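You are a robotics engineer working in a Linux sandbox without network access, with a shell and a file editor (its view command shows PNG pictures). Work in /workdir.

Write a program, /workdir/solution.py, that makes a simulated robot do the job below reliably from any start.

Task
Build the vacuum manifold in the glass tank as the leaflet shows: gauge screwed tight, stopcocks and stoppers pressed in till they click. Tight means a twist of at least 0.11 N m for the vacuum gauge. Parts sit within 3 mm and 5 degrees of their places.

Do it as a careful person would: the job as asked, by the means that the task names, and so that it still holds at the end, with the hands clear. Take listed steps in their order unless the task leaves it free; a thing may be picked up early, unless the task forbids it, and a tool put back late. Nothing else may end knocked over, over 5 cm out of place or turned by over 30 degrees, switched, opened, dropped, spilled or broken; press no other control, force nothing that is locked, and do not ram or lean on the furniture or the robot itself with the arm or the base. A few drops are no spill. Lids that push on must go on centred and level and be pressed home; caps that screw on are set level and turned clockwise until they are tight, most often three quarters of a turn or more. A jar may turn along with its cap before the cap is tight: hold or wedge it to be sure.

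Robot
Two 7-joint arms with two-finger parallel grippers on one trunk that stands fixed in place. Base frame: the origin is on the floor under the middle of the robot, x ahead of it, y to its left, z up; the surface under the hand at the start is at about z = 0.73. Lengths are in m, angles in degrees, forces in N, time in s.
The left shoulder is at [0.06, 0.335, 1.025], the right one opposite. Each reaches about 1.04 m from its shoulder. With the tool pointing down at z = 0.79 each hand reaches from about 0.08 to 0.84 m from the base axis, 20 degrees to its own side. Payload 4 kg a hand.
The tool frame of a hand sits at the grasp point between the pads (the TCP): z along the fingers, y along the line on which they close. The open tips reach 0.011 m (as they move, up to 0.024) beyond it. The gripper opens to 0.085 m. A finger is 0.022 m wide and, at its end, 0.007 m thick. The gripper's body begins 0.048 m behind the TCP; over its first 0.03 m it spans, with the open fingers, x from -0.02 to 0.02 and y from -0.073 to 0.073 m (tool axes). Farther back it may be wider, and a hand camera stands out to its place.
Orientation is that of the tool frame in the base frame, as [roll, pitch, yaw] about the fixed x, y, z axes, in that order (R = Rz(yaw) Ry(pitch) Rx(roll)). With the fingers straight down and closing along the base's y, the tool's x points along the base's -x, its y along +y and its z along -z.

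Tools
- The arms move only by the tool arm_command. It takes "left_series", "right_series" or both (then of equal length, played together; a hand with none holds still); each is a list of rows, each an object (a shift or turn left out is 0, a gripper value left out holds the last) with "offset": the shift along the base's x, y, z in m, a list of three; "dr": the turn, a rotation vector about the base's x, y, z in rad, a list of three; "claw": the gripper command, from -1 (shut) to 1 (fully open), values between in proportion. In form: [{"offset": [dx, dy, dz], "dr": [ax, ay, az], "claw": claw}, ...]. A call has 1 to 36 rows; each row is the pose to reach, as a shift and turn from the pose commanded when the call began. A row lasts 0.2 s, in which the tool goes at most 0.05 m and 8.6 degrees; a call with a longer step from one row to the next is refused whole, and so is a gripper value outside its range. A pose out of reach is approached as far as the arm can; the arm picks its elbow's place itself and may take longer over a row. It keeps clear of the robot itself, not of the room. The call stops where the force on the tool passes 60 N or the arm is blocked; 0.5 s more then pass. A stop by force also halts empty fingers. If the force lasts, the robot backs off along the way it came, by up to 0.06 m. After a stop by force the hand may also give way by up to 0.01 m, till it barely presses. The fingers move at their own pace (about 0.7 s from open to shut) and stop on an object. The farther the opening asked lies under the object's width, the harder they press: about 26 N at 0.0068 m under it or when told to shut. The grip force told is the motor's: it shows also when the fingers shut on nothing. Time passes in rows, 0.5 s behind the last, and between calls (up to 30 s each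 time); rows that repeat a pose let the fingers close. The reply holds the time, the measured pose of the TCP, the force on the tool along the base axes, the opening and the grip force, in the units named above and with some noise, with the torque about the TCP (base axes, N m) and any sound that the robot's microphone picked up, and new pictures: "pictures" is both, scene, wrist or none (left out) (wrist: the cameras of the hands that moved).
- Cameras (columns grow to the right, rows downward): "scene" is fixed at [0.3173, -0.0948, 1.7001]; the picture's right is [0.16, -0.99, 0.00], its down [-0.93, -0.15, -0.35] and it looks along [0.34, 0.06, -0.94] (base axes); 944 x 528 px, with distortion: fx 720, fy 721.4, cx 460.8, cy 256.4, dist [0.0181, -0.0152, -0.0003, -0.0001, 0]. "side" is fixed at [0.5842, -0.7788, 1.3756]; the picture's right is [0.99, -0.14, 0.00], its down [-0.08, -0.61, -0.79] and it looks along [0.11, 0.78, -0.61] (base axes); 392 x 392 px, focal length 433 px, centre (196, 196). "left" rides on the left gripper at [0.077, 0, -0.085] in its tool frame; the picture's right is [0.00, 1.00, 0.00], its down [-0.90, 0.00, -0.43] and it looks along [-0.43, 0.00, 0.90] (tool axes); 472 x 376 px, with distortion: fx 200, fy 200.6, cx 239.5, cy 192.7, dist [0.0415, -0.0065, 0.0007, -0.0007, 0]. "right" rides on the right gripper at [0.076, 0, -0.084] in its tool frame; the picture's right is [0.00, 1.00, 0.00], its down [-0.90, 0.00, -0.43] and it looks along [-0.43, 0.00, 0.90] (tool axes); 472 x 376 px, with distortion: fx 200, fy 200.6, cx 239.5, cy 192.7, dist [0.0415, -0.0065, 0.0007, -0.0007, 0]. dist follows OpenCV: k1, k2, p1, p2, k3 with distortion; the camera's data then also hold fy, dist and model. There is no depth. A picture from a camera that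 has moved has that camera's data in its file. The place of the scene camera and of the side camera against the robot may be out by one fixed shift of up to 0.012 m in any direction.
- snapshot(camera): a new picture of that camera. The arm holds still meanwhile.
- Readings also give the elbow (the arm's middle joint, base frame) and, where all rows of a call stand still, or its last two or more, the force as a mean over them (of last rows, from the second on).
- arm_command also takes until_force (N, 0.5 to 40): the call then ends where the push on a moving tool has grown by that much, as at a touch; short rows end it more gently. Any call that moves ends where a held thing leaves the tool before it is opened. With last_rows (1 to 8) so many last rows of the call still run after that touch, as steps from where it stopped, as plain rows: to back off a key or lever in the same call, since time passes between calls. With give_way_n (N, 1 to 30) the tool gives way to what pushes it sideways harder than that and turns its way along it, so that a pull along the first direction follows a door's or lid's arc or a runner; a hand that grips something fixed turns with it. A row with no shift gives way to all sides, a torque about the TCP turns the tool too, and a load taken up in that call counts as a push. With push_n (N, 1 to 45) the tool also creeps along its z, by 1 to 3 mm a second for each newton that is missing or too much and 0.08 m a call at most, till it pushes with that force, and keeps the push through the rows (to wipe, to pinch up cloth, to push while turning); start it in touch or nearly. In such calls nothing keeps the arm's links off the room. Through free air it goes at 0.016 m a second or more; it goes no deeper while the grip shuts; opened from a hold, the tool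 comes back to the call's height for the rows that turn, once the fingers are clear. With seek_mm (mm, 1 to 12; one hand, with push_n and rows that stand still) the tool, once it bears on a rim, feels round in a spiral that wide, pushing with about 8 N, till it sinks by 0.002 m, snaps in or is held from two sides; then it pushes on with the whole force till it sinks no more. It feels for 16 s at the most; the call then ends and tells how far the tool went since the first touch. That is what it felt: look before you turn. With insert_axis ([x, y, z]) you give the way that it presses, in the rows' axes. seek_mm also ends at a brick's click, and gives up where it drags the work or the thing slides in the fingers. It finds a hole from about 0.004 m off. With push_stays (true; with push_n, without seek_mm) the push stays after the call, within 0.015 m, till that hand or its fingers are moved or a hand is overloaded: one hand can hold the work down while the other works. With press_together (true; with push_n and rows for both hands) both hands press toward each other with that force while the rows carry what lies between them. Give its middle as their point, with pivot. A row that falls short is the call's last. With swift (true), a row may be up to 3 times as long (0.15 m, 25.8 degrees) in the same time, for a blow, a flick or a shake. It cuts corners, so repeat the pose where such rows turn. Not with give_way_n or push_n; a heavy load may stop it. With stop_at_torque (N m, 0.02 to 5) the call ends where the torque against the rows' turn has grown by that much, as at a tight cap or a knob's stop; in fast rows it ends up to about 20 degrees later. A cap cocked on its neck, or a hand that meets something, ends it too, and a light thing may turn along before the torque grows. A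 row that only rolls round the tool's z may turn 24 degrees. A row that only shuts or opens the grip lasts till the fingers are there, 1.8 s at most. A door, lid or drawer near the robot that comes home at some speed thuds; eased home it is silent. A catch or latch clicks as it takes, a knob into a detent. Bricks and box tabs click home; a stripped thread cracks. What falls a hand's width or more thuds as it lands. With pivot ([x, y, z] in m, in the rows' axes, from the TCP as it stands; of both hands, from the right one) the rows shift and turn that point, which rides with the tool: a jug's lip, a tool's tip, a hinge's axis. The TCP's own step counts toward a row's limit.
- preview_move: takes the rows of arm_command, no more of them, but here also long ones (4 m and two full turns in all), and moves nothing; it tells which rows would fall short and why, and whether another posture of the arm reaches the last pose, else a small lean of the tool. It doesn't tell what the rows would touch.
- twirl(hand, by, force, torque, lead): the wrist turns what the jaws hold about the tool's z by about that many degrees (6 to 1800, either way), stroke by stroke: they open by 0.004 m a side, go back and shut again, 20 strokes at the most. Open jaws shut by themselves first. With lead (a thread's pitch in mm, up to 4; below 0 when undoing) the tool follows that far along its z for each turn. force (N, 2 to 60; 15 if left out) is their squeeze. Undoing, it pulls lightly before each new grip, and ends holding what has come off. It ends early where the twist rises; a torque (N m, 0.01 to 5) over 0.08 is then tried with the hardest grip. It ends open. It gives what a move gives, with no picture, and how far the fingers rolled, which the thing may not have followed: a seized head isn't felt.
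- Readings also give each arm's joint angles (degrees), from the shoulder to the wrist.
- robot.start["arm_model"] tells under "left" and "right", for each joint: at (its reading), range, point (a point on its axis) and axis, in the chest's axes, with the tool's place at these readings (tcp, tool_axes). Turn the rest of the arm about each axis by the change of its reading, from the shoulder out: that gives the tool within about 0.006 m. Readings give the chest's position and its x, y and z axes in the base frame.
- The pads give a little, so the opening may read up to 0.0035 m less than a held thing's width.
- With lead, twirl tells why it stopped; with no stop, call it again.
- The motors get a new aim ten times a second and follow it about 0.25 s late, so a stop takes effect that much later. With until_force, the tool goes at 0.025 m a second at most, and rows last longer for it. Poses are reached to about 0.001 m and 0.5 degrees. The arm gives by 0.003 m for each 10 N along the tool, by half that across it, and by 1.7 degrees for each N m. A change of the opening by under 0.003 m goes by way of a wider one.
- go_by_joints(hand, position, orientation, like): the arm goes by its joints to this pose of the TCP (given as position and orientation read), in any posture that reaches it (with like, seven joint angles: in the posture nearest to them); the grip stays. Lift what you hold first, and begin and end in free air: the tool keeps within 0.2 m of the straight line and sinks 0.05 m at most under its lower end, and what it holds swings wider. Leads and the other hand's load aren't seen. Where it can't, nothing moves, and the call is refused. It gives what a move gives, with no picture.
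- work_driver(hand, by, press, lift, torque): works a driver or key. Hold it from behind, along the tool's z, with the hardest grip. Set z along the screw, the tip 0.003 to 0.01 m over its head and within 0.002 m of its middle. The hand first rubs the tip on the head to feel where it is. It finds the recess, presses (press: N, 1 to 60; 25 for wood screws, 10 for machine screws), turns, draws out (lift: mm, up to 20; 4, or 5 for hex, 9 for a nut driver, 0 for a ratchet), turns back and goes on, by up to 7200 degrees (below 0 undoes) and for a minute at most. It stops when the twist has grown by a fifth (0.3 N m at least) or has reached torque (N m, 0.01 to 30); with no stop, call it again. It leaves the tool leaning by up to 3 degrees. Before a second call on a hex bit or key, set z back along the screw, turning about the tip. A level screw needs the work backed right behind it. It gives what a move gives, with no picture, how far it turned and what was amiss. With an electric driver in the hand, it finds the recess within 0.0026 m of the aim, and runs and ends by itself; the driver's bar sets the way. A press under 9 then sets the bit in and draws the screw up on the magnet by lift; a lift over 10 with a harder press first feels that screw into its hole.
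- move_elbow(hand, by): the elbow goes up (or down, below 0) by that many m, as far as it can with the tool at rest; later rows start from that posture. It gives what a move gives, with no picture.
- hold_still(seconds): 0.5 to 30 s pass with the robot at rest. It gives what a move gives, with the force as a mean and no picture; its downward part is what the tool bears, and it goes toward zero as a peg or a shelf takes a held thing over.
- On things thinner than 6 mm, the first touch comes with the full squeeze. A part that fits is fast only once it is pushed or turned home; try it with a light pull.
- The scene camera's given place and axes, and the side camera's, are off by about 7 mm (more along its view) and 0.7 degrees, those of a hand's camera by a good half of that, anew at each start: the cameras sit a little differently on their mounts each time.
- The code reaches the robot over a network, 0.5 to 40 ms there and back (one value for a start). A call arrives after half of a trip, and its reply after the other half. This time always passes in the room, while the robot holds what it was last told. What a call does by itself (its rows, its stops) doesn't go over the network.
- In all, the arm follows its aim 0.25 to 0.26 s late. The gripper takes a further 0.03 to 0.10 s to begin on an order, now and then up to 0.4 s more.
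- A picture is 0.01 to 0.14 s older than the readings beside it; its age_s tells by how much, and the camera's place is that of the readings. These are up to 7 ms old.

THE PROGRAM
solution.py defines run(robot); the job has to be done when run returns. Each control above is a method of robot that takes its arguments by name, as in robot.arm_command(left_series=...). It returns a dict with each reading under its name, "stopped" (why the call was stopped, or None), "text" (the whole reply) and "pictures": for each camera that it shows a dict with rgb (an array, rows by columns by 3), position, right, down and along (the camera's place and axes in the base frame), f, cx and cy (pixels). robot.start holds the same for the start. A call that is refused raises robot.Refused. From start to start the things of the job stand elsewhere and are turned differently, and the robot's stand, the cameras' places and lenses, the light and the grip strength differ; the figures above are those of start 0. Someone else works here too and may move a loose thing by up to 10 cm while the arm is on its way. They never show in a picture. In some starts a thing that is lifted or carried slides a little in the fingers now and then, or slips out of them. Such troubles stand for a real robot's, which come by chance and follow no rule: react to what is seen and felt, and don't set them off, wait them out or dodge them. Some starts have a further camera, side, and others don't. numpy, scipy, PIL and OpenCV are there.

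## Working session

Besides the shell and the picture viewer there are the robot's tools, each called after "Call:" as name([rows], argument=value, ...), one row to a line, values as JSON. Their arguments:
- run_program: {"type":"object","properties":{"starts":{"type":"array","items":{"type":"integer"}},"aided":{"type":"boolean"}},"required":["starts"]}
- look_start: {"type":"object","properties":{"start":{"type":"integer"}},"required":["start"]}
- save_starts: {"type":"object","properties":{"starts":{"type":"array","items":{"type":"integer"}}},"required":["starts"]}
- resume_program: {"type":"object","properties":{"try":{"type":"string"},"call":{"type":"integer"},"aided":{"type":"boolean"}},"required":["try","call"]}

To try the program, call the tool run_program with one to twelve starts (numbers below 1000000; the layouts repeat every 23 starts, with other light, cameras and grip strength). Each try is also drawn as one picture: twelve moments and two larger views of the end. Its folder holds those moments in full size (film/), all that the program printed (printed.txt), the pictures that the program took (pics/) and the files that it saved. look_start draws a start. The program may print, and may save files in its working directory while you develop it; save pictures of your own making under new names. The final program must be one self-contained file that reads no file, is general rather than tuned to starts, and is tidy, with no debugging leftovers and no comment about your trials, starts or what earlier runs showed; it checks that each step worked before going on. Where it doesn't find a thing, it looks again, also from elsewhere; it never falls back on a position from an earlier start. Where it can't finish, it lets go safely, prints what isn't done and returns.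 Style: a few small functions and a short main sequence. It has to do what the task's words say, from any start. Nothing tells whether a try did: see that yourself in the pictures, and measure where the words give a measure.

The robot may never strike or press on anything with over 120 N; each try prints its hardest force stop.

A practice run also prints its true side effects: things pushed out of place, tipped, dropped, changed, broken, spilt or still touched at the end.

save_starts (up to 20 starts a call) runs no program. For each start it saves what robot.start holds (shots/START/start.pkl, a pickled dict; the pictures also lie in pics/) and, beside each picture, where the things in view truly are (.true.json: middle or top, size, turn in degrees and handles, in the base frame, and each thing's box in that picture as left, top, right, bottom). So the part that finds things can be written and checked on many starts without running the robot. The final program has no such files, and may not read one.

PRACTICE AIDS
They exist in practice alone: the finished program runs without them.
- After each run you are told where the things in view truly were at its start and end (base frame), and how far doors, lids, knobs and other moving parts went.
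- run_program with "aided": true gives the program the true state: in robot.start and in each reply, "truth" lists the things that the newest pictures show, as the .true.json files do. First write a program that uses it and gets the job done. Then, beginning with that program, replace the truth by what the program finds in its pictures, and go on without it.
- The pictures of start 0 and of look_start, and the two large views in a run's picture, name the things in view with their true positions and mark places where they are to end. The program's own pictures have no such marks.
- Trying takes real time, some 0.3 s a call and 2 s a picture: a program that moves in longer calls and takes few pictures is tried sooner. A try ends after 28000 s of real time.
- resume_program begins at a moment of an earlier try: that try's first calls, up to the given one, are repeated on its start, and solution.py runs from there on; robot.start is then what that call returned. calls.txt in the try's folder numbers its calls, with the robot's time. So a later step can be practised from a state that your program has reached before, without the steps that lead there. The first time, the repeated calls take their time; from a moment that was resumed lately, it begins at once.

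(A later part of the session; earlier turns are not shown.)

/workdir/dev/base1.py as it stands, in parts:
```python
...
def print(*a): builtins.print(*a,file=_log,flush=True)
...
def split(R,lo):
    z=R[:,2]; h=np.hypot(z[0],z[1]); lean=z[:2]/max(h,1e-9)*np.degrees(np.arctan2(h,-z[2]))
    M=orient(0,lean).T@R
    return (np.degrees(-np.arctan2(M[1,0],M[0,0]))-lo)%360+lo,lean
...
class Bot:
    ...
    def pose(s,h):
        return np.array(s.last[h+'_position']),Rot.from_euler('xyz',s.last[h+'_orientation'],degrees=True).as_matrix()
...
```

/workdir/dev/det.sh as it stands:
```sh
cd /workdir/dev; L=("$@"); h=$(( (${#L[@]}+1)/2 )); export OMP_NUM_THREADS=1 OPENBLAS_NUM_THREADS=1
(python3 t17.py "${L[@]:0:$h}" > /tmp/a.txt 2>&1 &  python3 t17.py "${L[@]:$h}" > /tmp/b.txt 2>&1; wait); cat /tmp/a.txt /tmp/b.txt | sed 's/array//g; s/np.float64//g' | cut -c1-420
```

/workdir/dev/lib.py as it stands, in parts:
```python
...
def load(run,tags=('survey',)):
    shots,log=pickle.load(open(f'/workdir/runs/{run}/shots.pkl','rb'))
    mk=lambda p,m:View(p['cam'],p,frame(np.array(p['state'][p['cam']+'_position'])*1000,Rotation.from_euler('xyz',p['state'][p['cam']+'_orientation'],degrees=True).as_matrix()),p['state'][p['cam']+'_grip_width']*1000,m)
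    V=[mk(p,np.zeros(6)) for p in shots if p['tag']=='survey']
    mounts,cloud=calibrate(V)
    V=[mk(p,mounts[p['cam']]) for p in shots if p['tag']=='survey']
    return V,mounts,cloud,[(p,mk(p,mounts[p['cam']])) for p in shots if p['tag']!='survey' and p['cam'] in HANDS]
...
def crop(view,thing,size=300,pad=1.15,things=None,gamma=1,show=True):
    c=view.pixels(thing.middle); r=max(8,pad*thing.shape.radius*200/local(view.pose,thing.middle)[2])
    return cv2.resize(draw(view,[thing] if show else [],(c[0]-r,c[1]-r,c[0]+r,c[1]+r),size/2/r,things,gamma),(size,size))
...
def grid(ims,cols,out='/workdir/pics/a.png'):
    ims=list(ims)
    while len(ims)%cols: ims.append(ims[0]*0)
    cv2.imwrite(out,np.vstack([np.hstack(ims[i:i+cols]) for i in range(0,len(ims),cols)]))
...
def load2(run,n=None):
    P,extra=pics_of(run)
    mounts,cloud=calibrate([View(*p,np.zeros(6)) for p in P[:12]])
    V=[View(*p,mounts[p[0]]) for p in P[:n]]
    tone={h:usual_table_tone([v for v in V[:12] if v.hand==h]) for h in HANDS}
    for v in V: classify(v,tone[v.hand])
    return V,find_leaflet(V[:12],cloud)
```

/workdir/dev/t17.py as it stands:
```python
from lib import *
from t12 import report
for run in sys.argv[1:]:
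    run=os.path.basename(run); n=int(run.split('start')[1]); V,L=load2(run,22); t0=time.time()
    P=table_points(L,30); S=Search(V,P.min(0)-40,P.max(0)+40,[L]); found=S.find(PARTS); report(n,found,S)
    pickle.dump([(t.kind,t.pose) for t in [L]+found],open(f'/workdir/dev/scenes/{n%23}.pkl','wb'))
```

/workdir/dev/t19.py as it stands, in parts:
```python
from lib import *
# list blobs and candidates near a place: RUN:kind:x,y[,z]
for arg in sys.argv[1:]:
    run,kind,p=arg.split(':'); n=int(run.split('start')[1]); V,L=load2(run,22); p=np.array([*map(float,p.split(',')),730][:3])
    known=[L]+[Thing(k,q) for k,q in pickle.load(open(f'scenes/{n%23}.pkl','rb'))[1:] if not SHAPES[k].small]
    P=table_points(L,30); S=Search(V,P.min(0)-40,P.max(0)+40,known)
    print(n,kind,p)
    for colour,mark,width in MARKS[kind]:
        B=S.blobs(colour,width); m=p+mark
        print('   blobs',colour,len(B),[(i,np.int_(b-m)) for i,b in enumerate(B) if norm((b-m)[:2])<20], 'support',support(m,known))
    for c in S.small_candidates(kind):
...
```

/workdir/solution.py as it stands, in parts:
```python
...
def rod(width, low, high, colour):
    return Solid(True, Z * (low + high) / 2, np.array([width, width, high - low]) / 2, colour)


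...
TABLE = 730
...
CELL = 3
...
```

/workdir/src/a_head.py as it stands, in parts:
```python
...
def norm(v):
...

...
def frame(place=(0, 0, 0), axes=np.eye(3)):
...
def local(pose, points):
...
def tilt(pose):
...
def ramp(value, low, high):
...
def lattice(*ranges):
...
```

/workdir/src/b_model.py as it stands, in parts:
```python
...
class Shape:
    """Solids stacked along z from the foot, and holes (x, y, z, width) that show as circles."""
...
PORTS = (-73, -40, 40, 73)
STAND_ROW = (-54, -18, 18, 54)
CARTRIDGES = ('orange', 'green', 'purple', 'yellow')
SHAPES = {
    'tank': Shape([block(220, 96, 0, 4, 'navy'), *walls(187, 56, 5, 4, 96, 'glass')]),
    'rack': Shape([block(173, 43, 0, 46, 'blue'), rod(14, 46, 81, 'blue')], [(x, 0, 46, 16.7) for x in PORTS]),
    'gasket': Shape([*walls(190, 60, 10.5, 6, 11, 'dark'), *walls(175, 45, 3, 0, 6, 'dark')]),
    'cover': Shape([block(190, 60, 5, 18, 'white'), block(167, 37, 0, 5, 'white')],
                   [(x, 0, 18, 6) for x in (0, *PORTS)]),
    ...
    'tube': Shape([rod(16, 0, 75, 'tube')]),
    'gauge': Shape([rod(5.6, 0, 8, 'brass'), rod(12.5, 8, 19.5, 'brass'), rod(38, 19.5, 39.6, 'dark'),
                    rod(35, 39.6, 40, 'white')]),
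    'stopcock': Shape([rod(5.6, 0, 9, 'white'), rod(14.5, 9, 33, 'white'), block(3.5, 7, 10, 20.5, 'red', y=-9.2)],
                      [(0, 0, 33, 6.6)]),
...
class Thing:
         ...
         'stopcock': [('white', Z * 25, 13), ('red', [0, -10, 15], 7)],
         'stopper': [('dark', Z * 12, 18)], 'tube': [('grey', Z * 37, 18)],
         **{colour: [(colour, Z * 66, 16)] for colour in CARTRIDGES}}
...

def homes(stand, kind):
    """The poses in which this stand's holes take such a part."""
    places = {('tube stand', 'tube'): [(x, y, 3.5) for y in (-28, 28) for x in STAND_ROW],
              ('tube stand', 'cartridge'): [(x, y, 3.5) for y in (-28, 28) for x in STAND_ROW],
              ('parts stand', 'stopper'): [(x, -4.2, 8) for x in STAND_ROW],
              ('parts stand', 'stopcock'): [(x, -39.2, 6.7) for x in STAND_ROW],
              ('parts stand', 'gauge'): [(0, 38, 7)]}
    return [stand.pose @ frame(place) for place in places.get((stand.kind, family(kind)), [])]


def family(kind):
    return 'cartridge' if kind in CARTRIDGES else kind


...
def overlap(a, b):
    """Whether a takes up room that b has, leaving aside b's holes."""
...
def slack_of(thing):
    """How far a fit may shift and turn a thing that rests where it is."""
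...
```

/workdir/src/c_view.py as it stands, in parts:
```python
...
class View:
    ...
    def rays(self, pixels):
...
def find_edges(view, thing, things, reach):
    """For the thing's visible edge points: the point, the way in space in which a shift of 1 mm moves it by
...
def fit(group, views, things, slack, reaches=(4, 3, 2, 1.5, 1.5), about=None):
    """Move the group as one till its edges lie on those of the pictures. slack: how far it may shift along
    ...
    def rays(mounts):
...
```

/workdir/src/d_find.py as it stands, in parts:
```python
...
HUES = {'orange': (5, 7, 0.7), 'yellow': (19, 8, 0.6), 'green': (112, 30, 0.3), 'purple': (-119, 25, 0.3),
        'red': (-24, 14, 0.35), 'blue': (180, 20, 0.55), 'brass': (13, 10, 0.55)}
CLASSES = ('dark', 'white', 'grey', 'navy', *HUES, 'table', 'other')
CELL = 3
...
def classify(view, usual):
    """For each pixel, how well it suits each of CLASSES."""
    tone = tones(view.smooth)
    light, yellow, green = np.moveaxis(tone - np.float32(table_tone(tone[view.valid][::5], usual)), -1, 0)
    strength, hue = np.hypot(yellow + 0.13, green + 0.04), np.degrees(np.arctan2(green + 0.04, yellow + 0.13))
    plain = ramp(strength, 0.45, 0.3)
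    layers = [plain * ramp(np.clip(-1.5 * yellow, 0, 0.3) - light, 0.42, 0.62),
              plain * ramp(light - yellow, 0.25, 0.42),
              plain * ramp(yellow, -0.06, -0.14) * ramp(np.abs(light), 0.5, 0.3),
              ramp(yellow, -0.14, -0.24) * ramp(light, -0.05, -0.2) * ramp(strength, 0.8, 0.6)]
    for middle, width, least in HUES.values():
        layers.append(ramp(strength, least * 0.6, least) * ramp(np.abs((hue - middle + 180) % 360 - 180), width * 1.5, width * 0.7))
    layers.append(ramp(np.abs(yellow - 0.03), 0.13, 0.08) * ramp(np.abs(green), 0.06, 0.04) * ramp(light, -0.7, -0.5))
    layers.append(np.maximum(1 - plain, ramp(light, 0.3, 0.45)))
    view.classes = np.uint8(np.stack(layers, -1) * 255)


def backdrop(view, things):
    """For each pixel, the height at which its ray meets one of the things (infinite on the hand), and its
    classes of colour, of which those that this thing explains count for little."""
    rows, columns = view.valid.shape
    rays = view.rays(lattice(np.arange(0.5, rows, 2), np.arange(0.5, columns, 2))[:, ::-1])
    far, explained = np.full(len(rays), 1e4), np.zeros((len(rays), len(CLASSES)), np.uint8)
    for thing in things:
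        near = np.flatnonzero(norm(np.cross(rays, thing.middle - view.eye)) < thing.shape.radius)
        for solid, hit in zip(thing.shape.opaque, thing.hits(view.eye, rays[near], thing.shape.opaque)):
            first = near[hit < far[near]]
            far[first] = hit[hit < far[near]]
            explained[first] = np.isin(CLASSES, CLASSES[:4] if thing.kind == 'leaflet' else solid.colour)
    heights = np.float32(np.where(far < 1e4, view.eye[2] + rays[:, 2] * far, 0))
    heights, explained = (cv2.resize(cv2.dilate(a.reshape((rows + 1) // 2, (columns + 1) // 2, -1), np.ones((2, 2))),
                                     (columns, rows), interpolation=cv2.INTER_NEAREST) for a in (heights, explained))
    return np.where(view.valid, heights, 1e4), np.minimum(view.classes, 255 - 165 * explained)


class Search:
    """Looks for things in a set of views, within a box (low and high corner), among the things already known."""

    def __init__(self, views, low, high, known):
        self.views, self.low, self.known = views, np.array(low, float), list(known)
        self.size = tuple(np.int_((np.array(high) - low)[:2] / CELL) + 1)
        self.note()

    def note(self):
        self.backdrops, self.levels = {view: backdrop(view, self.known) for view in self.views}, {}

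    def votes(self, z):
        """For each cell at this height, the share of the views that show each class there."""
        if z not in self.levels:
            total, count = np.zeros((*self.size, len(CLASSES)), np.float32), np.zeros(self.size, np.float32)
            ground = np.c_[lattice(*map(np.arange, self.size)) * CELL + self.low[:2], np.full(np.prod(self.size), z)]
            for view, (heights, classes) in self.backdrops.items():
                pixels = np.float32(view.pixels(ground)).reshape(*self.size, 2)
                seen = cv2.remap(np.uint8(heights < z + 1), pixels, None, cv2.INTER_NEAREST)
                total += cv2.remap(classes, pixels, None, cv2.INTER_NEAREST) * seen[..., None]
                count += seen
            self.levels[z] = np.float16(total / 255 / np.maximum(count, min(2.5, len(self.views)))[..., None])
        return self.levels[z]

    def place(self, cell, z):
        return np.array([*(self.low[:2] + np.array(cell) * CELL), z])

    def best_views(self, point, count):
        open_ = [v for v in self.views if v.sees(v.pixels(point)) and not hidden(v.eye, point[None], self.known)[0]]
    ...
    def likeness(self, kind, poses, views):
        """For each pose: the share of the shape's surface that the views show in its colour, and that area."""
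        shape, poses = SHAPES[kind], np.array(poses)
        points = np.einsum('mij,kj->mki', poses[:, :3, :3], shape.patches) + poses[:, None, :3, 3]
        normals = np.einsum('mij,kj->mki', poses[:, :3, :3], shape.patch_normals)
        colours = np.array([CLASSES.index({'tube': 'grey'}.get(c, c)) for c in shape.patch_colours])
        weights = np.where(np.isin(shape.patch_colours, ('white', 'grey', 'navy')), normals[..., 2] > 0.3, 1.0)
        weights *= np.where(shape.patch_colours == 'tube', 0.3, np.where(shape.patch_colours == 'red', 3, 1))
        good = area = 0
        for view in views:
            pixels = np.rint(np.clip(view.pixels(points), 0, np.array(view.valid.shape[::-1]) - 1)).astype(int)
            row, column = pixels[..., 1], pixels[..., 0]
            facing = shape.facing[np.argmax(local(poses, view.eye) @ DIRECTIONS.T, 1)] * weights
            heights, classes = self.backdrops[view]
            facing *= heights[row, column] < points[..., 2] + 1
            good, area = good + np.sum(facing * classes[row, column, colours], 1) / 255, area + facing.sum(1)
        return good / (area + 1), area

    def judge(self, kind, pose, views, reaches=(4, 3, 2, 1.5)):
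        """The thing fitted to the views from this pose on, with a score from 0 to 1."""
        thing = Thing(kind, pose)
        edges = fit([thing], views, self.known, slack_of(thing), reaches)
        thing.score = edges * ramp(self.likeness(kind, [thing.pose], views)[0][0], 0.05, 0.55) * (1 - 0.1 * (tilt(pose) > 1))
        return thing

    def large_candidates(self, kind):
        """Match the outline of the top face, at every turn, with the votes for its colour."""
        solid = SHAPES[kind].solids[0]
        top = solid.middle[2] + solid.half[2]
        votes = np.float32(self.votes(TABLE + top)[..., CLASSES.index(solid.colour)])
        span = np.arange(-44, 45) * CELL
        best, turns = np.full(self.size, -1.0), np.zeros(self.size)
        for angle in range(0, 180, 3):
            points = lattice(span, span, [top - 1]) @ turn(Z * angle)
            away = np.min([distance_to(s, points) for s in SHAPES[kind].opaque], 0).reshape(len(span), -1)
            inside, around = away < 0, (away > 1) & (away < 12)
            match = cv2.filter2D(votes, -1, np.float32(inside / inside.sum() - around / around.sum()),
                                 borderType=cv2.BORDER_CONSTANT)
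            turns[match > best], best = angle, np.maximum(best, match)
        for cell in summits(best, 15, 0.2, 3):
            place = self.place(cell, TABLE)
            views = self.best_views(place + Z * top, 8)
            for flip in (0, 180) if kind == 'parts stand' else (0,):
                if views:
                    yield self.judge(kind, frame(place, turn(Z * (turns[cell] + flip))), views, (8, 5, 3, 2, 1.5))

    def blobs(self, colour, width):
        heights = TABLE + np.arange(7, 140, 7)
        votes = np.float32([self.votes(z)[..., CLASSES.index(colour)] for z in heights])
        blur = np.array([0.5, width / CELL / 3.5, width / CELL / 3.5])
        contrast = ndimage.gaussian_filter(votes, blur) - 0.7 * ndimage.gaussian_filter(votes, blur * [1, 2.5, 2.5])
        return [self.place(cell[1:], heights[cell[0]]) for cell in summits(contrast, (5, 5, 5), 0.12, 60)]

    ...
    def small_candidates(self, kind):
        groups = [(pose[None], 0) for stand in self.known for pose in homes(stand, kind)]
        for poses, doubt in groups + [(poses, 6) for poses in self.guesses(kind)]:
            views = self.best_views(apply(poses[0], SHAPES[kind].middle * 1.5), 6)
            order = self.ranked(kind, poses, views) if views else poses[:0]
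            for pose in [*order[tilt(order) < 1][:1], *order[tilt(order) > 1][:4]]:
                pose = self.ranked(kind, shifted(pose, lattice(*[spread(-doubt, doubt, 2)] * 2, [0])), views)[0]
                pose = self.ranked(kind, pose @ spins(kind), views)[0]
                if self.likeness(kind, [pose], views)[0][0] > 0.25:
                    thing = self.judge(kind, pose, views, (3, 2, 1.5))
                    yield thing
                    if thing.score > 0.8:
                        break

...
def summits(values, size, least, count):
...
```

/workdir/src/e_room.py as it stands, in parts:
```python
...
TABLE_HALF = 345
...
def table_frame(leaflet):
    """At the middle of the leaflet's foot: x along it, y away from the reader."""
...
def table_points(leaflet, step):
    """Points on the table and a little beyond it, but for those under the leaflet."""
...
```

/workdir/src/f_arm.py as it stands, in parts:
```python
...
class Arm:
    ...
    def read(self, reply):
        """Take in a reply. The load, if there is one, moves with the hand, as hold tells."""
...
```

```bash
cd /workdir && python3 - <<'EOF'
p='src/d_find.py'; s=open(p).read()
s=s.replace("CLASSES = ('dark', 'white', 'grey', 'navy', *HUES, 'table', 'other')","CLASSES = ('dark', 'white', 'grey', 'navy', *HUES, 'table', 'tube')")
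s=s.replace("    layers.append(np.maximum(1 - plain, ramp(light, 0.3, 0.45)))\n","    layers.append(np.maximum(layers[1], layers[2]))\n")
s=s.replace("CLASSES.index({'tube': 'grey'}.get(c, c))","CLASSES.index(c)")
s=s.replace("CLASSES[:4] if thing.kind == 'leaflet' else solid.colour","(*CLASSES[:4], 'tube') if thing.kind == 'leaflet' else solid.colour")
open(p,'w').write(s)
p='src/b_model.py'; s=open(p).read()
s=s.replace("'tube': [('grey', Z * 37, 18)]","'tube': [('tube', Z * 37, 18)]")
open(p,'w').write(s)
EOF
grep -n "'other'" src/*.py; cd dev; python3 t19.py 021_start17:stopcock:673,-250,736.7 020_start44:stopcock:648,-153,736.7 | sed 's/array//g'; python3 - <<'EOF'
from lib import *
for n,p in ((17,(673,-250,730)),(21,(648,-153,730)),(5,None)):
    sc=pickle.load(open(f'scenes/{n}.pkl','rb')); st=[q for k,q in sc if k=='parts stand'][0]
    print(n,[local(st,q[:3,3]).round(1) for k,q in sc if k=='stopcock' and norm(local(st,q[:3,3]))<90])
EOF
```

```text
17 stopcock [ 673.  -250.   736.7]
   blobs white 60 [(4, ([-2,  0, 10]))] support 745.5752009282236
   blobs red 25 [(0, ([ 3, 18,  6]))] support 745.568609742227
   cand [-2.7  2.6 25.2] 0 0.48 like [0.56] []
   cand [-6.7  4.7 25.4] 0 0.3 like [0.47] []
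   cand [ 0.5 -0.9 25.4] 180 0.52 like [0.54] []
   cand [-1.3  0.9 15.4] 91 0.19 like [0.4] []
   cand [-5.7  3.9 25.3] 180 0.25 like [0.47] []
   cand [-6.9  5.1 25.3] 180 0.25 like [0.49] []
   at place [ 0.42 -0.94 16.65] 0.75 [0.66] [273, 322, 344, 345, 379, 384]
44 stopcock [ 648.  -153.   736.7]
   blobs white 60 [(16, ([ 0, -2,  3]))] support 745.3558701785549
   blobs red 28 [] support 745.3514020974513
   cand [-1.7  1.7 25. ] 0 0.43 like [0.51] []
   cand [ 0.8 -0.3 25.2] 180 0.54 like [0.47] []
   cand [ 0.8 -0.3 25.2] 180 0.54 like [0.47] []
   cand [14.  -2.3 16.3] 89 0.28 like [0.56] ['parts stand']
   cand [ 0.8 -0.3 25.2] 180 0.54 like [0.47] []
   at place [ 0.85 -0.26 16.49] 0.87 [0.74] [295, 320, 332, 333, 337, 355]
17 [array([52.9, -5.8, 48. ])]
21 [array([57.2, -6.3, 48. ])]
5 [array([-18.3, -39.8,   6.7])]
```

```bash
cd /workdir && python3 - <<'EOF'
p='src/b_model.py'; s=open(p).read()
old=s[s.index("def homes("):s.index("def family(")]
new='''def homes(stand, kind):
    """The poses in which such a part can stand in this stand's holes."""
    skin, poses = SHAPES[kind].skin, []
    for x, y, top, width in stand.shape.holes if stand.kind in STANDS else ():
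        stem = skin[norm(skin[:, :2]) > width / 2, 2].min(initial=100)
        poses += [stand.pose @ frame((x, y, max(top - stem, STANDS[stand.kind])))] * int(stem > 3)
    return poses


'''
s=s.replace(old,new)
s=s.replace("STAND_ROW = (-54, -18, 18, 54)\n","STAND_ROW = (-54, -18, 18, 54)\nSTANDS = {'tube stand': 3.5, 'parts stand': 6.7}\n")
open(p,'w').write(s)
p='src/d_find.py'; s=open(p).read()
s=s.replace("""        thing.score = edges * ramp(self.likeness(kind, [thing.pose], views)[0][0], 0.05, 0.55) * (1 - 0.1 * (tilt(pose) > 1))
""","""        like = self.likeness(kind, [thing.pose], views)[0][0]; thing.e, thing.l = edges, like
        thing.score = edges * ramp(like, 0.05, 0.55) * (1 - 0.1 * (tilt(pose) > 1))
""")
open(p,'w').write(s)
p='dev/t17.py'; s=open(p).read()
s+="""    pickle.dump([(t.kind,t.e,t.l,tilt(t.pose),t in found,not any(overlap(t,f) for f in found),abs(local(table_frame(L),t.middle)[0])>345,t.middle) for t in S.all],open(f'/tmp/cand{n%23}.pkl','wb'))
"""
open(p,'w').write(s)
EOF
bash dev/det.sh runs/020* runs/021* | cut -c1-230; cd dev; cat > t21.py <<'EOF'
from lib import *
kinds=['gauge','stopcock','stopper','tube','cart','large']; ims={k:np.full((420,420,3),255,np.uint8) for k in kinds}
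for n in range(23):
    for k,e,l,t,f,free,off,m in pickle.load(open(f'/tmp/cand{n}.pkl','rb')):
        k='cart' if k in CARTRIDGES else k if k in kinds else 'large'
        if f or free: cv2.circle(ims[k],(int(10+400*e),int(410-400*l)),3,(0,160,0) if f and not off else (255,0,255) if f else (255,128,0) if off else (0,0,255),-1 if t<3 else 1)
for k in kinds:
    cv2.putText(ims[k],k,(5,15),0,0.5,0)
    for v in (0,200,400): cv2.line(ims[k],(10+v,10),(10+v,410),(200,)*3); cv2.line(ims[k],(10,10+v),(410,10+v),(200,)*3)
grid(ims.values(),3)
EOF
python3 t21.py
```

```text
23 | low gauge51/180[ 710 -398] | false tannk52[ 883 -416]
24 | low tubbe52 gauge52[ 871 -144] tubbe51 | false stock51/103[ 510 -271]
25 | low gauge47[ 605 -312] | false tannk48[ 882 -364]
26 | low gauge53[ 816 -183] stock42/83[ 799 -346] | false gauge48/90[ 663 -445]
27 | low tubbe49 tubbe49 gauge49/68[ 639 -140] tubbe47 | false stock43/87[ 510 -322]
28 | low yelow59/90[796 361] | false stock46/91[ 511 -370]
29 | low gauge49[ 751 -136] | false stock46/95[ 462 -367]
30 | low stoer61/91[515 -88] gauge58/88[578   2] | false tannk46[ 881 -365]
31 | low gauge52[ 705 -162] | false stock53/97[ 462 -362]
32 | low | false tannk52[ 880 -364]
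43 | low stoer51[573 146] stock41[1199 -450] | false stoer48[547 171]
44 | low stoer59/180[ 556 -133] stock54/180[ 648 -153] tubbe50 gauge47[ 869 -150] tubbe47 | false stock50/108[ 460 -270]
10 | low stock42/95[ 461 -314] | false tannk48[ 878 -314]
11 | low orage52[761 301] tubbe51 gauge48[750 -57] | false stoer35[699 215]
12 | low gauge50[ 842 -234] | false tannk44[ 881 -365]
13 | low | false tannk44[ 883 -364]
14 | low stock69/90[ 765 -212] gauge52[ 802 -318] | false stock49/88[ 462 -458]
15 | low gauge48[749 -76] | false stock43/93[ 462 -322]
16 | low gauge53[ 854 -194] | false stock42/79[ 469 -311]
17 | low gauge49[ 785 -233] | false tannk47[ 881 -365]
18 | low green52[434 216] purle52[839 331] gauge49[ 737 -282] stoer49/90[509  11] tubbe47 orage43[722 363] | false tannk44[ 882 -362]
19 BAD stopcock[710 118]/88 | low purle58/87[740 133] gauge49[556  -8] stock41/93[ 463 -363] | false tannk51[ 880 -364]
22 | low gauge53[ 584 -210] stoer49[ 615 -156] | false stoer48[572 144]
```

View /workdir/pics/a.png

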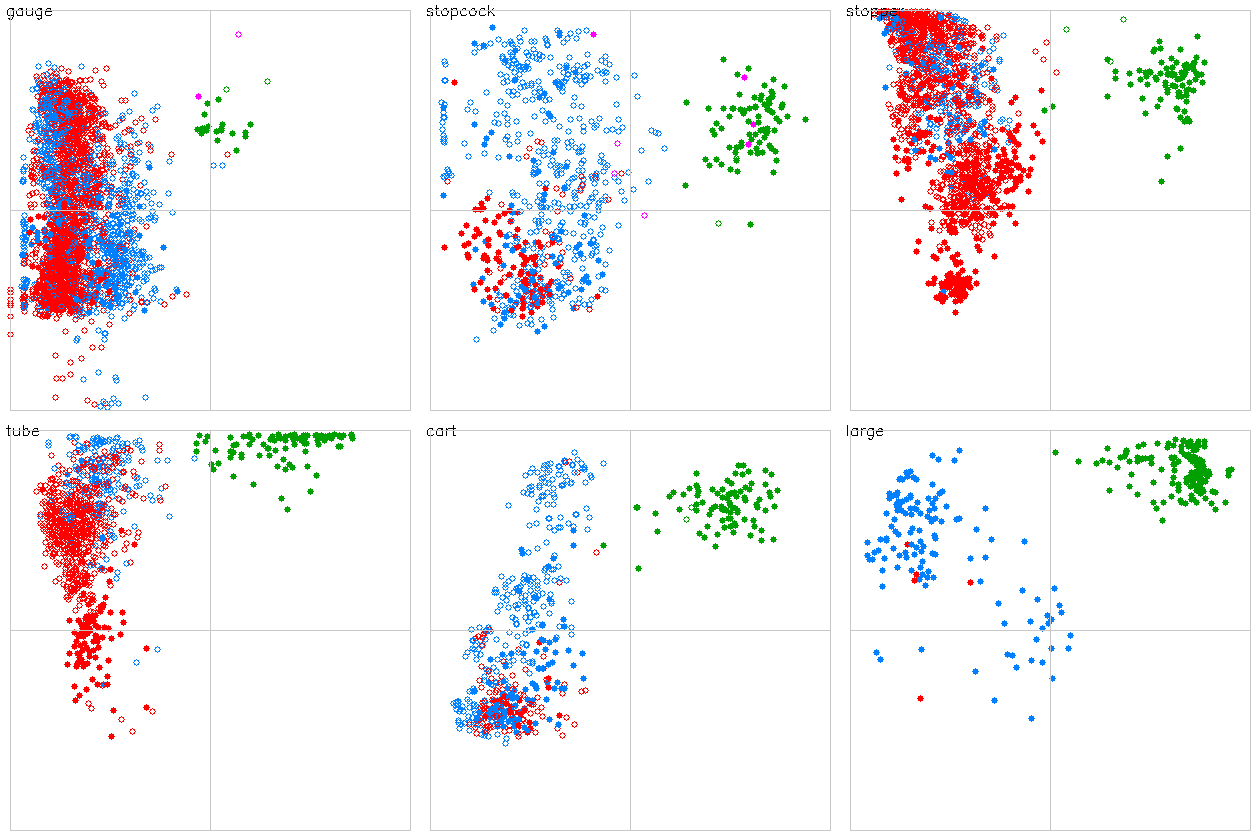

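```bash
cd /workdir && python3 - <<'EOF'
p='src/d_find.py'; s=open(p).read()
s=s.replace("groups = [(pose[None], 0) for stand","groups = [(pose[None], 4 * (kind != 'tube')) for stand")
s=s.replace("views)[0][0] > 0.25:","views)[0][0] > 0.4:")
open(p,'w').write(s)
EOF
cd dev; cat > t22.py <<'EOF'
from lib import *
# scene picture with the found things marked
ims=[]
for run in sys.argv[1:]:
    n=int(run.split('start')[1]); d=f'/workdir/runs/{run}/pics/000_scene'; im=cv2.imread(d+'.png'); c=json.load(open(d+'.json'))
    R=np.array([c[k] for k in('right','down','along')]); 
    for k,p in pickle.load(open(f'scenes/{n%23}.pkl','rb'))[1:]:
        if k=='stopcock':
            q=R@(Thing(k,p).middle/1000-c['position']); cv2.circle(im,(int(c['cx']+c['f']*q[0]/q[2]),int(c['cy']+c['f']*q[1]/q[2])),17,(0,0,255),1)
    ims.append(im[20:520,130:830])
grid(ims,2)
EOF
python3 t22.py 020_start26 020_start43 021_start10 021_start16
```

```text
(no output)
```

View /workdir/pics/a.png

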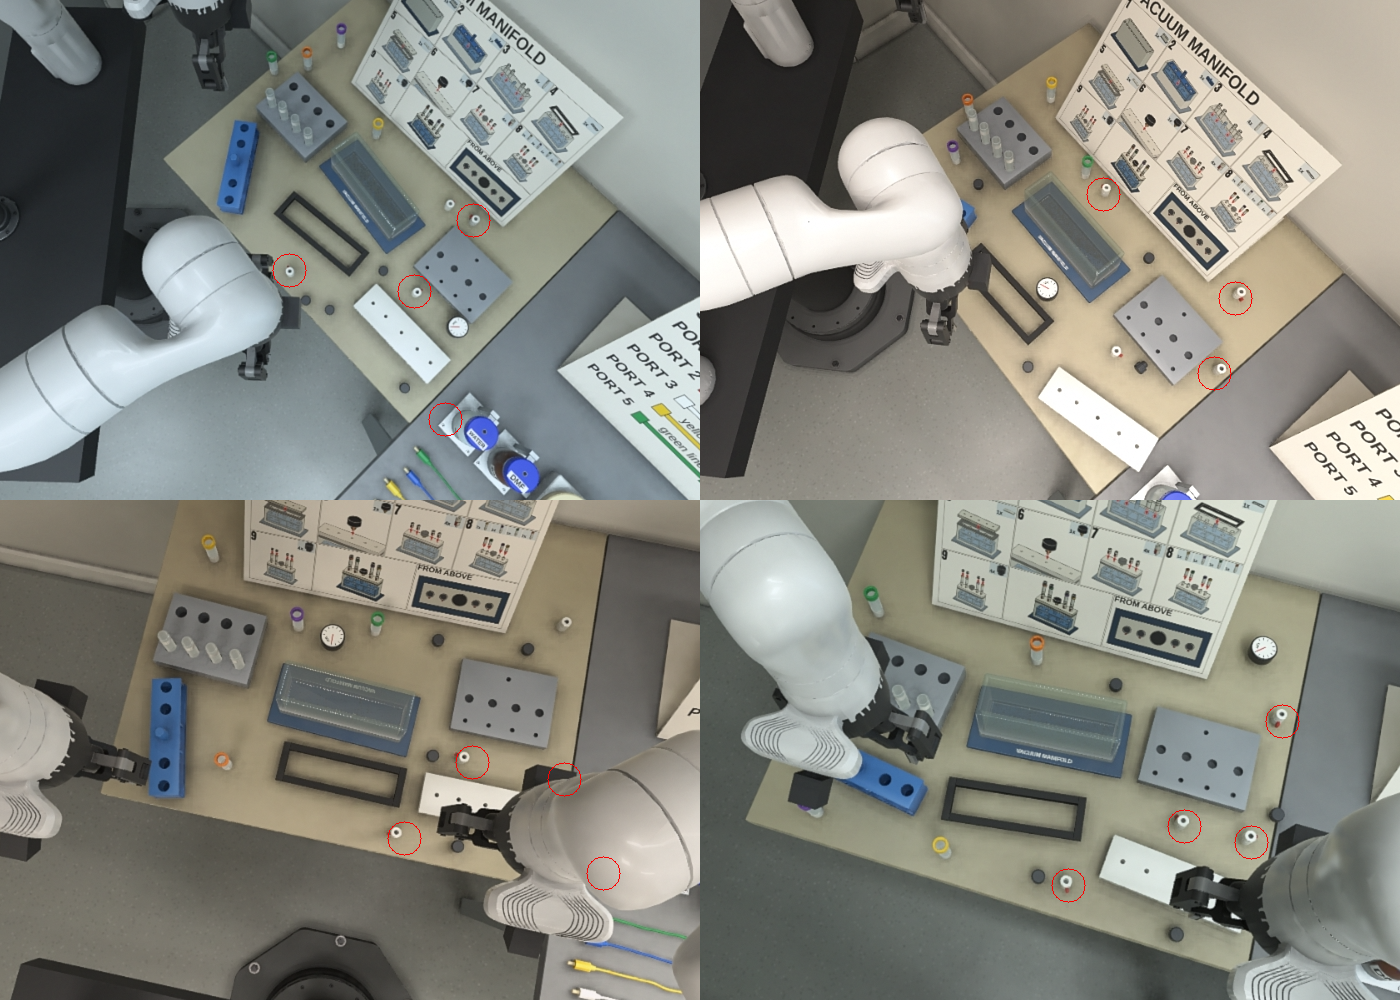

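```bash
cd /workdir/dev; cat > t23.py <<'EOF'
from lib import *
# blob rank of stopcocks given by their pixel in the scene picture
for run,u,v in (('020_start26',450+130,204+20),('020_start43',1117-700+130,351+20),('021_start10',566+130,623-500+20)):
    n=int(run.split('start')[1]); d=f'/workdir/runs/{run}/pics/000_scene'; c=json.load(open(d+'.json'))
    R=np.array([c[k] for k in('right','down','along')]); r=np.array([(u-c['cx'])/c['f'],(v-c['cy'])/c['f'],1])@R; e=np.array(c['position'])*1000; p=e+r*(763-e[2])/r[2]
    V,L=load2(run,22); known=[L]+[Thing(k,q) for k,q in pickle.load(open(f'scenes/{n%23}.pkl','rb'))[1:] if not SHAPES[k].small]
    P=table_points(L,30); S=Search(V,P.min(0)-40,P.max(0)+40,known)
    heights = TABLE + np.arange(7, 140, 7); width=13
    votes = np.float32([S.votes(z)[..., CLASSES.index('white')] for z in heights]); blur = np.array([0.5, width / CELL / 3.5, width / CELL / 3.5])
    contrast = ndimage.gaussian_filter(votes, blur) - 0.7 * ndimage.gaussian_filter(votes, blur * [1, 2.5, 2.5])
    B=summits(contrast,(5,5,5),0.05,2000)
    print(n,p.round(),[(i,np.int_(S.place(b[1:],heights[b[0]])),round(float(contrast[b]),2)) for i,b in enumerate(B) if norm((S.place(b[1:],0)-p)[:2])<22],len(B),[round(float(contrast[B[i]]),2) for i in (0,10,20,40,60,100)])
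    t=local(table_frame(L),np.array([S.place(b[1:],heights[b[0]]) for b in B[:60]])); print('   off table',(abs(t[:,0])>345).sum(),'behind',((abs(t[:,0])<230)&(t[:,1]>-10)).sum(),'high',(t[:,2]>60).sum())
EOF
python3 t23.py | sed 's/array//g'
```

```text
26 [808.  43. 763.] [(52, ([803,  44, 765]), 0.33), (56, ([812,  47, 758]), 0.32), (779, ([803,  35, 863]), 0.09), (792, ([824,  35, 856]), 0.09), (890, ([791,  47, 821]), 0.08), (1098, ([800,  59, 828]), 0.06), (1160, ([794,  59, 807]), 0.06)] 1280 [0.48, 0.44, 0.41, 0.36, 0.31, 0.27]
   off table 54 behind 0 high 22
43 [ 754. -199.  763.] [(55, ([ 746, -205,  765]), 0.35), (461, ([ 755, -205,  793]), 0.13), (537, ([ 758, -199,  821]), 0.11), (650, ([ 737, -190,  835]), 0.09), (764, ([ 743, -205,  849]), 0.08)] 1373 [0.5, 0.42, 0.41, 0.38, 0.33, 0.29]
   off table 57 behind 0 high 28
10 [ 816. -198.  763.] [(28, ([ 814, -213,  765]), 0.37), (1182, ([ 805, -189,  842]), 0.06), (1261, ([ 808, -198,  807]), 0.05)] 1273 [0.55, 0.43, 0.39, 0.34, 0.3, 0.24]
   off table 33 behind 0 high 29
```

```bash
cd /workdir && python3 - <<'EOF'
p='src/d_find.py'; s=open(p).read()
s=s.replace('''    """Looks for things in a set of views, within a box (low and high corner), among the things already known."""

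    def __init__(self, views, low, high, known):
        self.views, self.low, self.known = views, np.array(low, float), list(known)
        self.size = tuple(np.int_((np.array(high) - low)[:2] / CELL) + 1)
        self.note()
''','''    """Looks for things in a set of views, round the given points and among the things known (the leaflet first)."""

    def __init__(self, views, points, known):
        self.views, self.known = views, list(known)
        xs, ys = (np.arange(low - 45, high + 45, CELL) for low, high in zip(points.min(0)[:2], points.max(0)))
        self.ground = lattice(xs, ys, [0]).reshape(len(xs), -1, 3)
        self.note()

    def likely(self, points):
        """Parts are seldom beside the table."""
        return 1 - 0.2 * ramp(np.abs(local(table_frame(self.known[0]), points)[..., 0]), TABLE_HALF + 5, TABLE_HALF + 30)
''')
s=s.replace('''            total, count = np.zeros((*self.size, len(CLASSES)), np.float32), np.zeros(self.size, np.float32)
            ground = np.c_[lattice(*map(np.arange, self.size)) * CELL + self.low[:2], np.full(np.prod(self.size), z)]
            for view, (heights, classes) in self.backdrops.items():
                pixels = np.float32(view.pixels(ground)).reshape(*self.size, 2)
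                seen = cv2.remap(np.uint8(heights < z + 1), pixels, None, cv2.INTER_NEAREST)
                total += cv2.remap(classes, pixels, None, cv2.INTER_NEAREST) * seen[..., None]
                count += seen
''','''            total = count = 0
            for view, (heights, classes) in self.backdrops.items():
                pixels = np.float32(view.pixels(self.ground + Z * z))
                seen = cv2.remap(np.float32(heights < z + 1), pixels, None, cv2.INTER_NEAREST)
                total, count = total + cv2.remap(classes, pixels, None, cv2.INTER_NEAREST) * seen[..., None], count + seen
''')
s=s.replace('''    def place(self, cell, z):
        return np.array([*(self.low[:2] + np.array(cell) * CELL), z])

''','')
s=s.replace("best, turns = np.full(self.size, -1.0), np.zeros(self.size)","best, turns = np.full(votes.shape, -1.0), np.zeros(votes.shape)")
s=s.replace("place = self.place(cell, TABLE)","place = self.ground[cell] + Z * TABLE")
s=s.replace("return [self.place(cell[1:], heights[cell[0]]) for cell in summits(contrast, (5, 5, 5), 0.12, 60)]",
"cells = summits(contrast * self.likely(self.ground) ** 3, (5, 5, 5), 0.1, 60)\n        return [self.ground[cell[1:]] + Z * heights[cell[0]] for cell in cells]")
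s=s.replace("* (1 - 0.1 * (tilt(pose) > 1))","* (1 - 0.1 * (tilt(pose) > 1)) * self.likely(thing.middle)")
open(p,'w').write(s)
EOF
sed -i 's/Search(V,P.min(0)-40,P.max(0)+40,/Search(V,P,/' dev/t1[789].py; time bash dev/det.sh runs/020* runs/021* | cut -c1-230
```

```text
23 | low gauge41/180[ 710 -398] | false stoer45[696 181]
24 | low tubbe52 gauge51[ 869 -143] tubbe50 | false stock43/104[ 510 -271]
25 | low gauge42[ 605 -312] | false stoer42[706 197]
26 | low gauge52[ 816 -183] | false stoer46[526 257]
27 | low tubbe49 gauge49/68[ 639 -140] tubbe48 tubbe46 | false stock44/93[ 510 -322]
28 | low yelow59/90[796 361] | false stoer40[779 284]
29 | low gauge48[ 751 -136] | false stoer42[711 310]
30 | low stoer61/91[515 -88] gauge59/88[578   2] | false stoer42[727 193]
31 | low gauge47[ 704 -161] | false stoer42[716 191]
32 | low | false tannk42[ 880 -364]
43 | low stoer51[573 146] | false stoer48[547 171]
44 | low stoer59/180[ 556 -133] tubbe50 tubbe47 gauge47[ 869 -150] | false stock41/107[ 460 -270]
10 | low | false tannk38[ 878 -314]
11 | low tubbe52 orage51[761 301] gauge48[750 -57] | false stoer37[695 249]
12 | low gauge49[ 842 -234] | false stoer39[708 307]
13 | low | false stoer43[718 325]
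14 | low stock69/90[ 765 -212] gauge52[ 802 -318] | false stoer46[723 236]
15 | low gauge48[751 -76] | false stoer38[708 356]
16 | low gauge53[ 854 -195] | false stoer41[686 260]
17 | low gauge51[ 785 -232] | false stoer42[707 306]
18 | low green52[434 216] purle52[839 331] gauge50[ 737 -281] stoer49/90[509  11] tubbe48 orage44[722 363] | false tannk35[ 882 -362]
19 stopcock BAD stopcock[710 118]/88 | low purle57/87[740 133] gauge48[556  -8] | false stoer42[707 199]
22 | low gauge53[ 584 -210] | false stoer47[572 144]
real	3m23.197s
user	6m24.369s
sys	0m0.890s
```

```bash
cd /workdir && python3 - <<'EOF'
p='src/d_find.py'; s=open(p).read()
s=s.replace("""            explained[first] = np.isin(CLASSES, (*CLASSES[:4], 'tube') if thing.kind == 'leaflet' else solid.colour)
""","""            explained[first] = np.isin(CLASSES, (*CLASSES[:4], 'tube') if thing.kind == 'leaflet' else solid.colour)
        points = local(thing.pose, view.eye + rays[near] * far[near, None])
        for hole in thing.shape.holes:
            explained[near[norm(points - hole[:3]) < hole[3] / 2 + 1], CLASSES.index('dark')] = 1
""")
open(p,'w').write(s)
EOF
cd dev; cat > t24.py <<'EOF'
from lib import *
ims=[]
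for run in sys.argv[2:]:
    n=int(run.split('start')[1]); V,L=load2(run,22); T=[Thing(k,q) for k,q in pickle.load(open(f'scenes/{n%23}.pkl','rb'))[1:]]
    t=[t for t in T if t.kind==sys.argv[1]][0]
    for v in best_views(V,t,6):
        r=find_edges(v,t,T,1.5); c=v.pixels(t.middle); R=1.1*t.shape.radius*200/local(v.pose,t.middle)[2]; im=crop(v,t,280,1.1,show=False)
        for row in r:
            u=(v.pixels(row[:3])-c+R+0.5)*140/R-0.5; cv2.circle(im,(int(u[0]),int(u[1])),2,(0,200,0) if abs(row[6])<0.8 and row[7]>12 else (255,0,0) if abs(row[6])<0.8 else (0,0,255),-1)
        ims.append(im)
grid(ims,6)
EOF
python3 t24.py gauge 020_start25 021_start19 021_start11
```

```text
(no output)
```

View /workdir/pics/a.png

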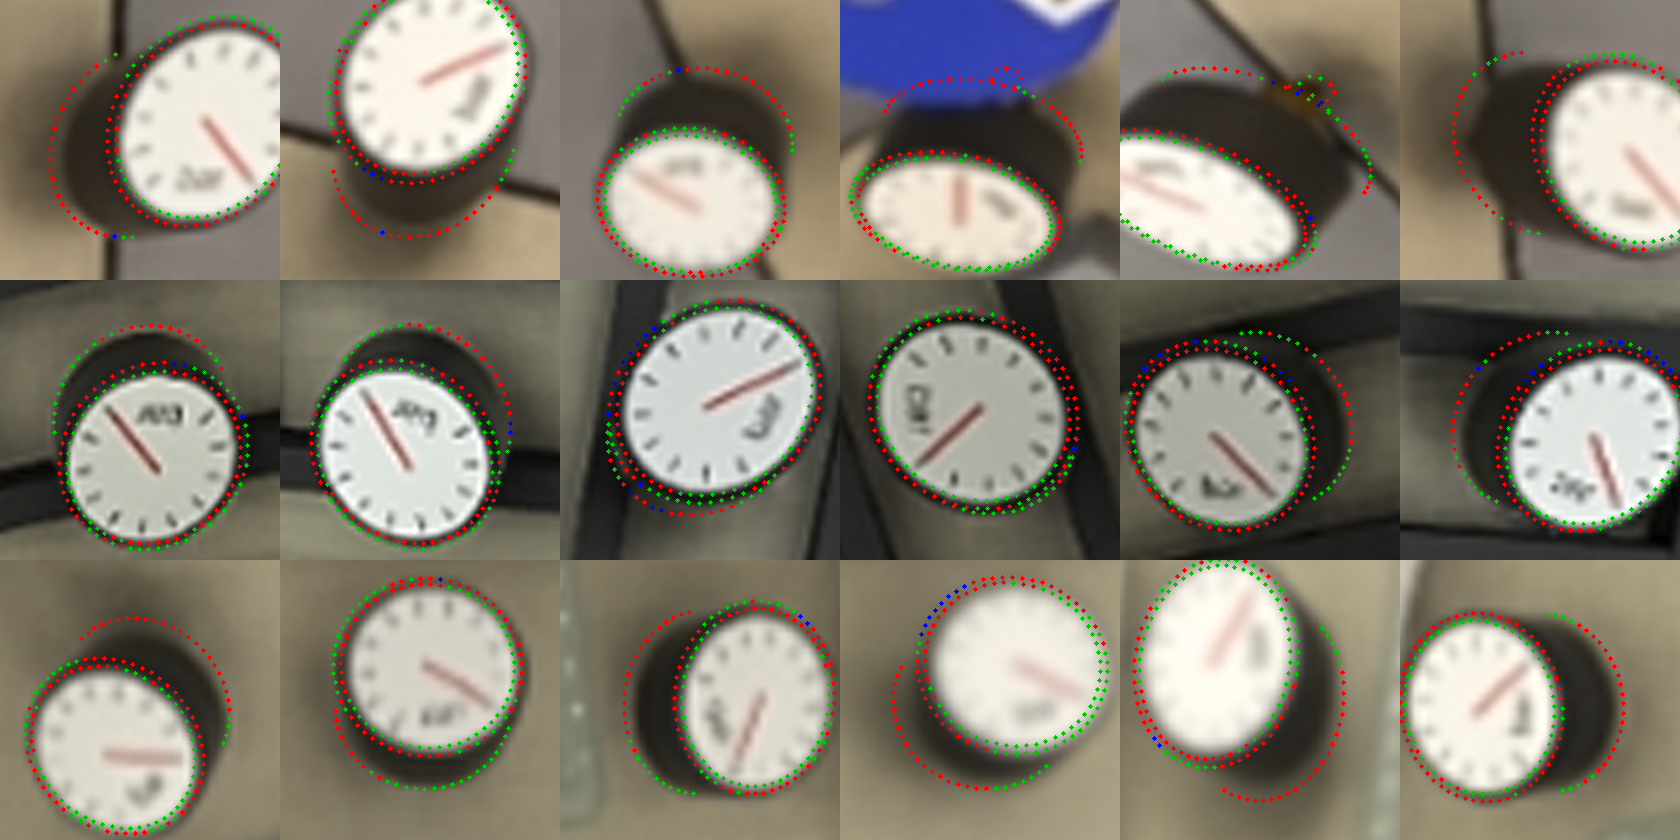

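```bash
cd /workdir/dev; cat > t25.py <<'EOF'
from lib import *
D=[]
for run in ('020_start25','021_start19','021_start11','021_start12','021_start13','021_start14','020_start29','021_start22'):
    n=int(run.split('start')[1]); V,L=load2(run,22); T=[Thing(k,q) for k,q in pickle.load(open(f'scenes/{n%23}.pkl','rb'))[1:]]
    t=[t for t in T if t.kind=='gauge'][0]; D.append((t.pose,best_views(V,t,6),[x for x in T if x is not t and norm(x.middle-t.middle)<150]))
def score(w,low,d,top=40):
    sh=Shape([rod(5.6,0,8,'brass'),rod(12.5,8,low,'brass'),rod(d,low,top-.4,'dark'),rod(w,top-.4,top,'white')])
    out=[]
    for p,v,k in D:
        t=Thing('gauge',p,sh); out.append(fit([t],v,k,slack_of(t),(3,2,1.5)))
    return np.round(np.mean(out),3)
print([(w,score(w,22,38)) for w in (33,33.5,34,34.5,35)])
print([(l,score(34,l,38)) for l in (20,21,22,23,24,25)])
print([(d,score(34,22.5,d)) for d in (36.5,37,37.5,38,38.5)])
print([(t,score(34,22.5,37.7,t)) for t in (39,40,41,42)])
EOF
python3 t25.py | sed 's/np.float64//g'
```

```text
[(33, (0.639)), (33.5, (0.646)), (34, (0.649)), (34.5, (0.628)), (35, (0.57))]
[(20, (0.574)), (21, (0.604)), (22, (0.649)), (23, (0.67)), (24, (0.677)), (25, (0.674))]
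[(36.5, (0.689)), (37, (0.659)), (37.5, (0.653)), (38, (0.662)), (38.5, (0.668))]
[(39, (0.669)), (40, (0.656)), (41, (0.629)), (42, (0.606))]
```

```bash
cd /workdir && python3 - <<'EOF'
p='src/b_model.py'; s=open(p).read()
old=s[s.index("    'gauge': Shape("):s.index("    'stopcock': Shape(")]
s=s.replace(old,"""    'gauge': Shape([rod(5.6, 0, 8, 'brass'), rod(12.5, 8, 20, 'brass'), rod(32, 20, 23.3, 'dark'),
                    rod(37.7, 23.3, 39.6, 'dark'), rod(33.8, 39.6, 40, 'white')]),
""")
open(p,'w').write(s)
EOF
time bash dev/det.sh runs/020* runs/021* | cut -c1-230
```

```text
23 | low gauge53/180[ 710 -398] | false gauge43/58[971 124]
24 | low tubbe52 tubbe50 | false stock43/104[ 510 -271]
25 | low | false tannk38[ 882 -364]
26 | low | false stoer32[ 816 -159]
27 | low gauge61/67[ 639 -140] tubbe49 tubbe48 tubbe46 | false stock44/93[ 510 -322]
28 | low yelow59/90[796 361] | false tubbe39/91[700 176]
29 | low | false stock40/86[ 849 -200]
30 | low gauge67/89[578   2] stoer61/91[515 -88] | false tannk37[ 881 -365]
31 | low | false stoer38[ 702 -148]
32 | low | false tannk42[ 880 -364]
43 | low stoer45[ 789 -217] | false stoer32[1121  -41]
44 | low stoer59/180[ 556 -133] tubbe50 tubbe47 | false stock41/107[ 460 -270]
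10 | low | false tannk38[ 878 -314]
11 | low tubbe52 orage51[761 301] | false stock36/99[ 461 -369]
12 | low | false tannk35[ 881 -365]
13 | low | false tannk35[ 883 -364]
14 | low stock69/90[ 765 -212] | false stoer36/87[ 961 -147]
15 | low | false stoer37/86[992 257]
16 | low | false stoer31/93[704 358]
17 | low | false tannk38[ 881 -365]
18 | low green52[434 216] purle52[839 331] stoer49/90[509  11] tubbe48 orage44[722 363] | false tannk35[ 882 -362]
19 stopcock BAD stopcock[710 118]/88 | low purle57/87[740 133] | false tannk41[ 880 -364]
22 | low | false tubbe34/90[271  23]
real	3m29.835s
user	6m31.648s
sys	0m0.838s
```

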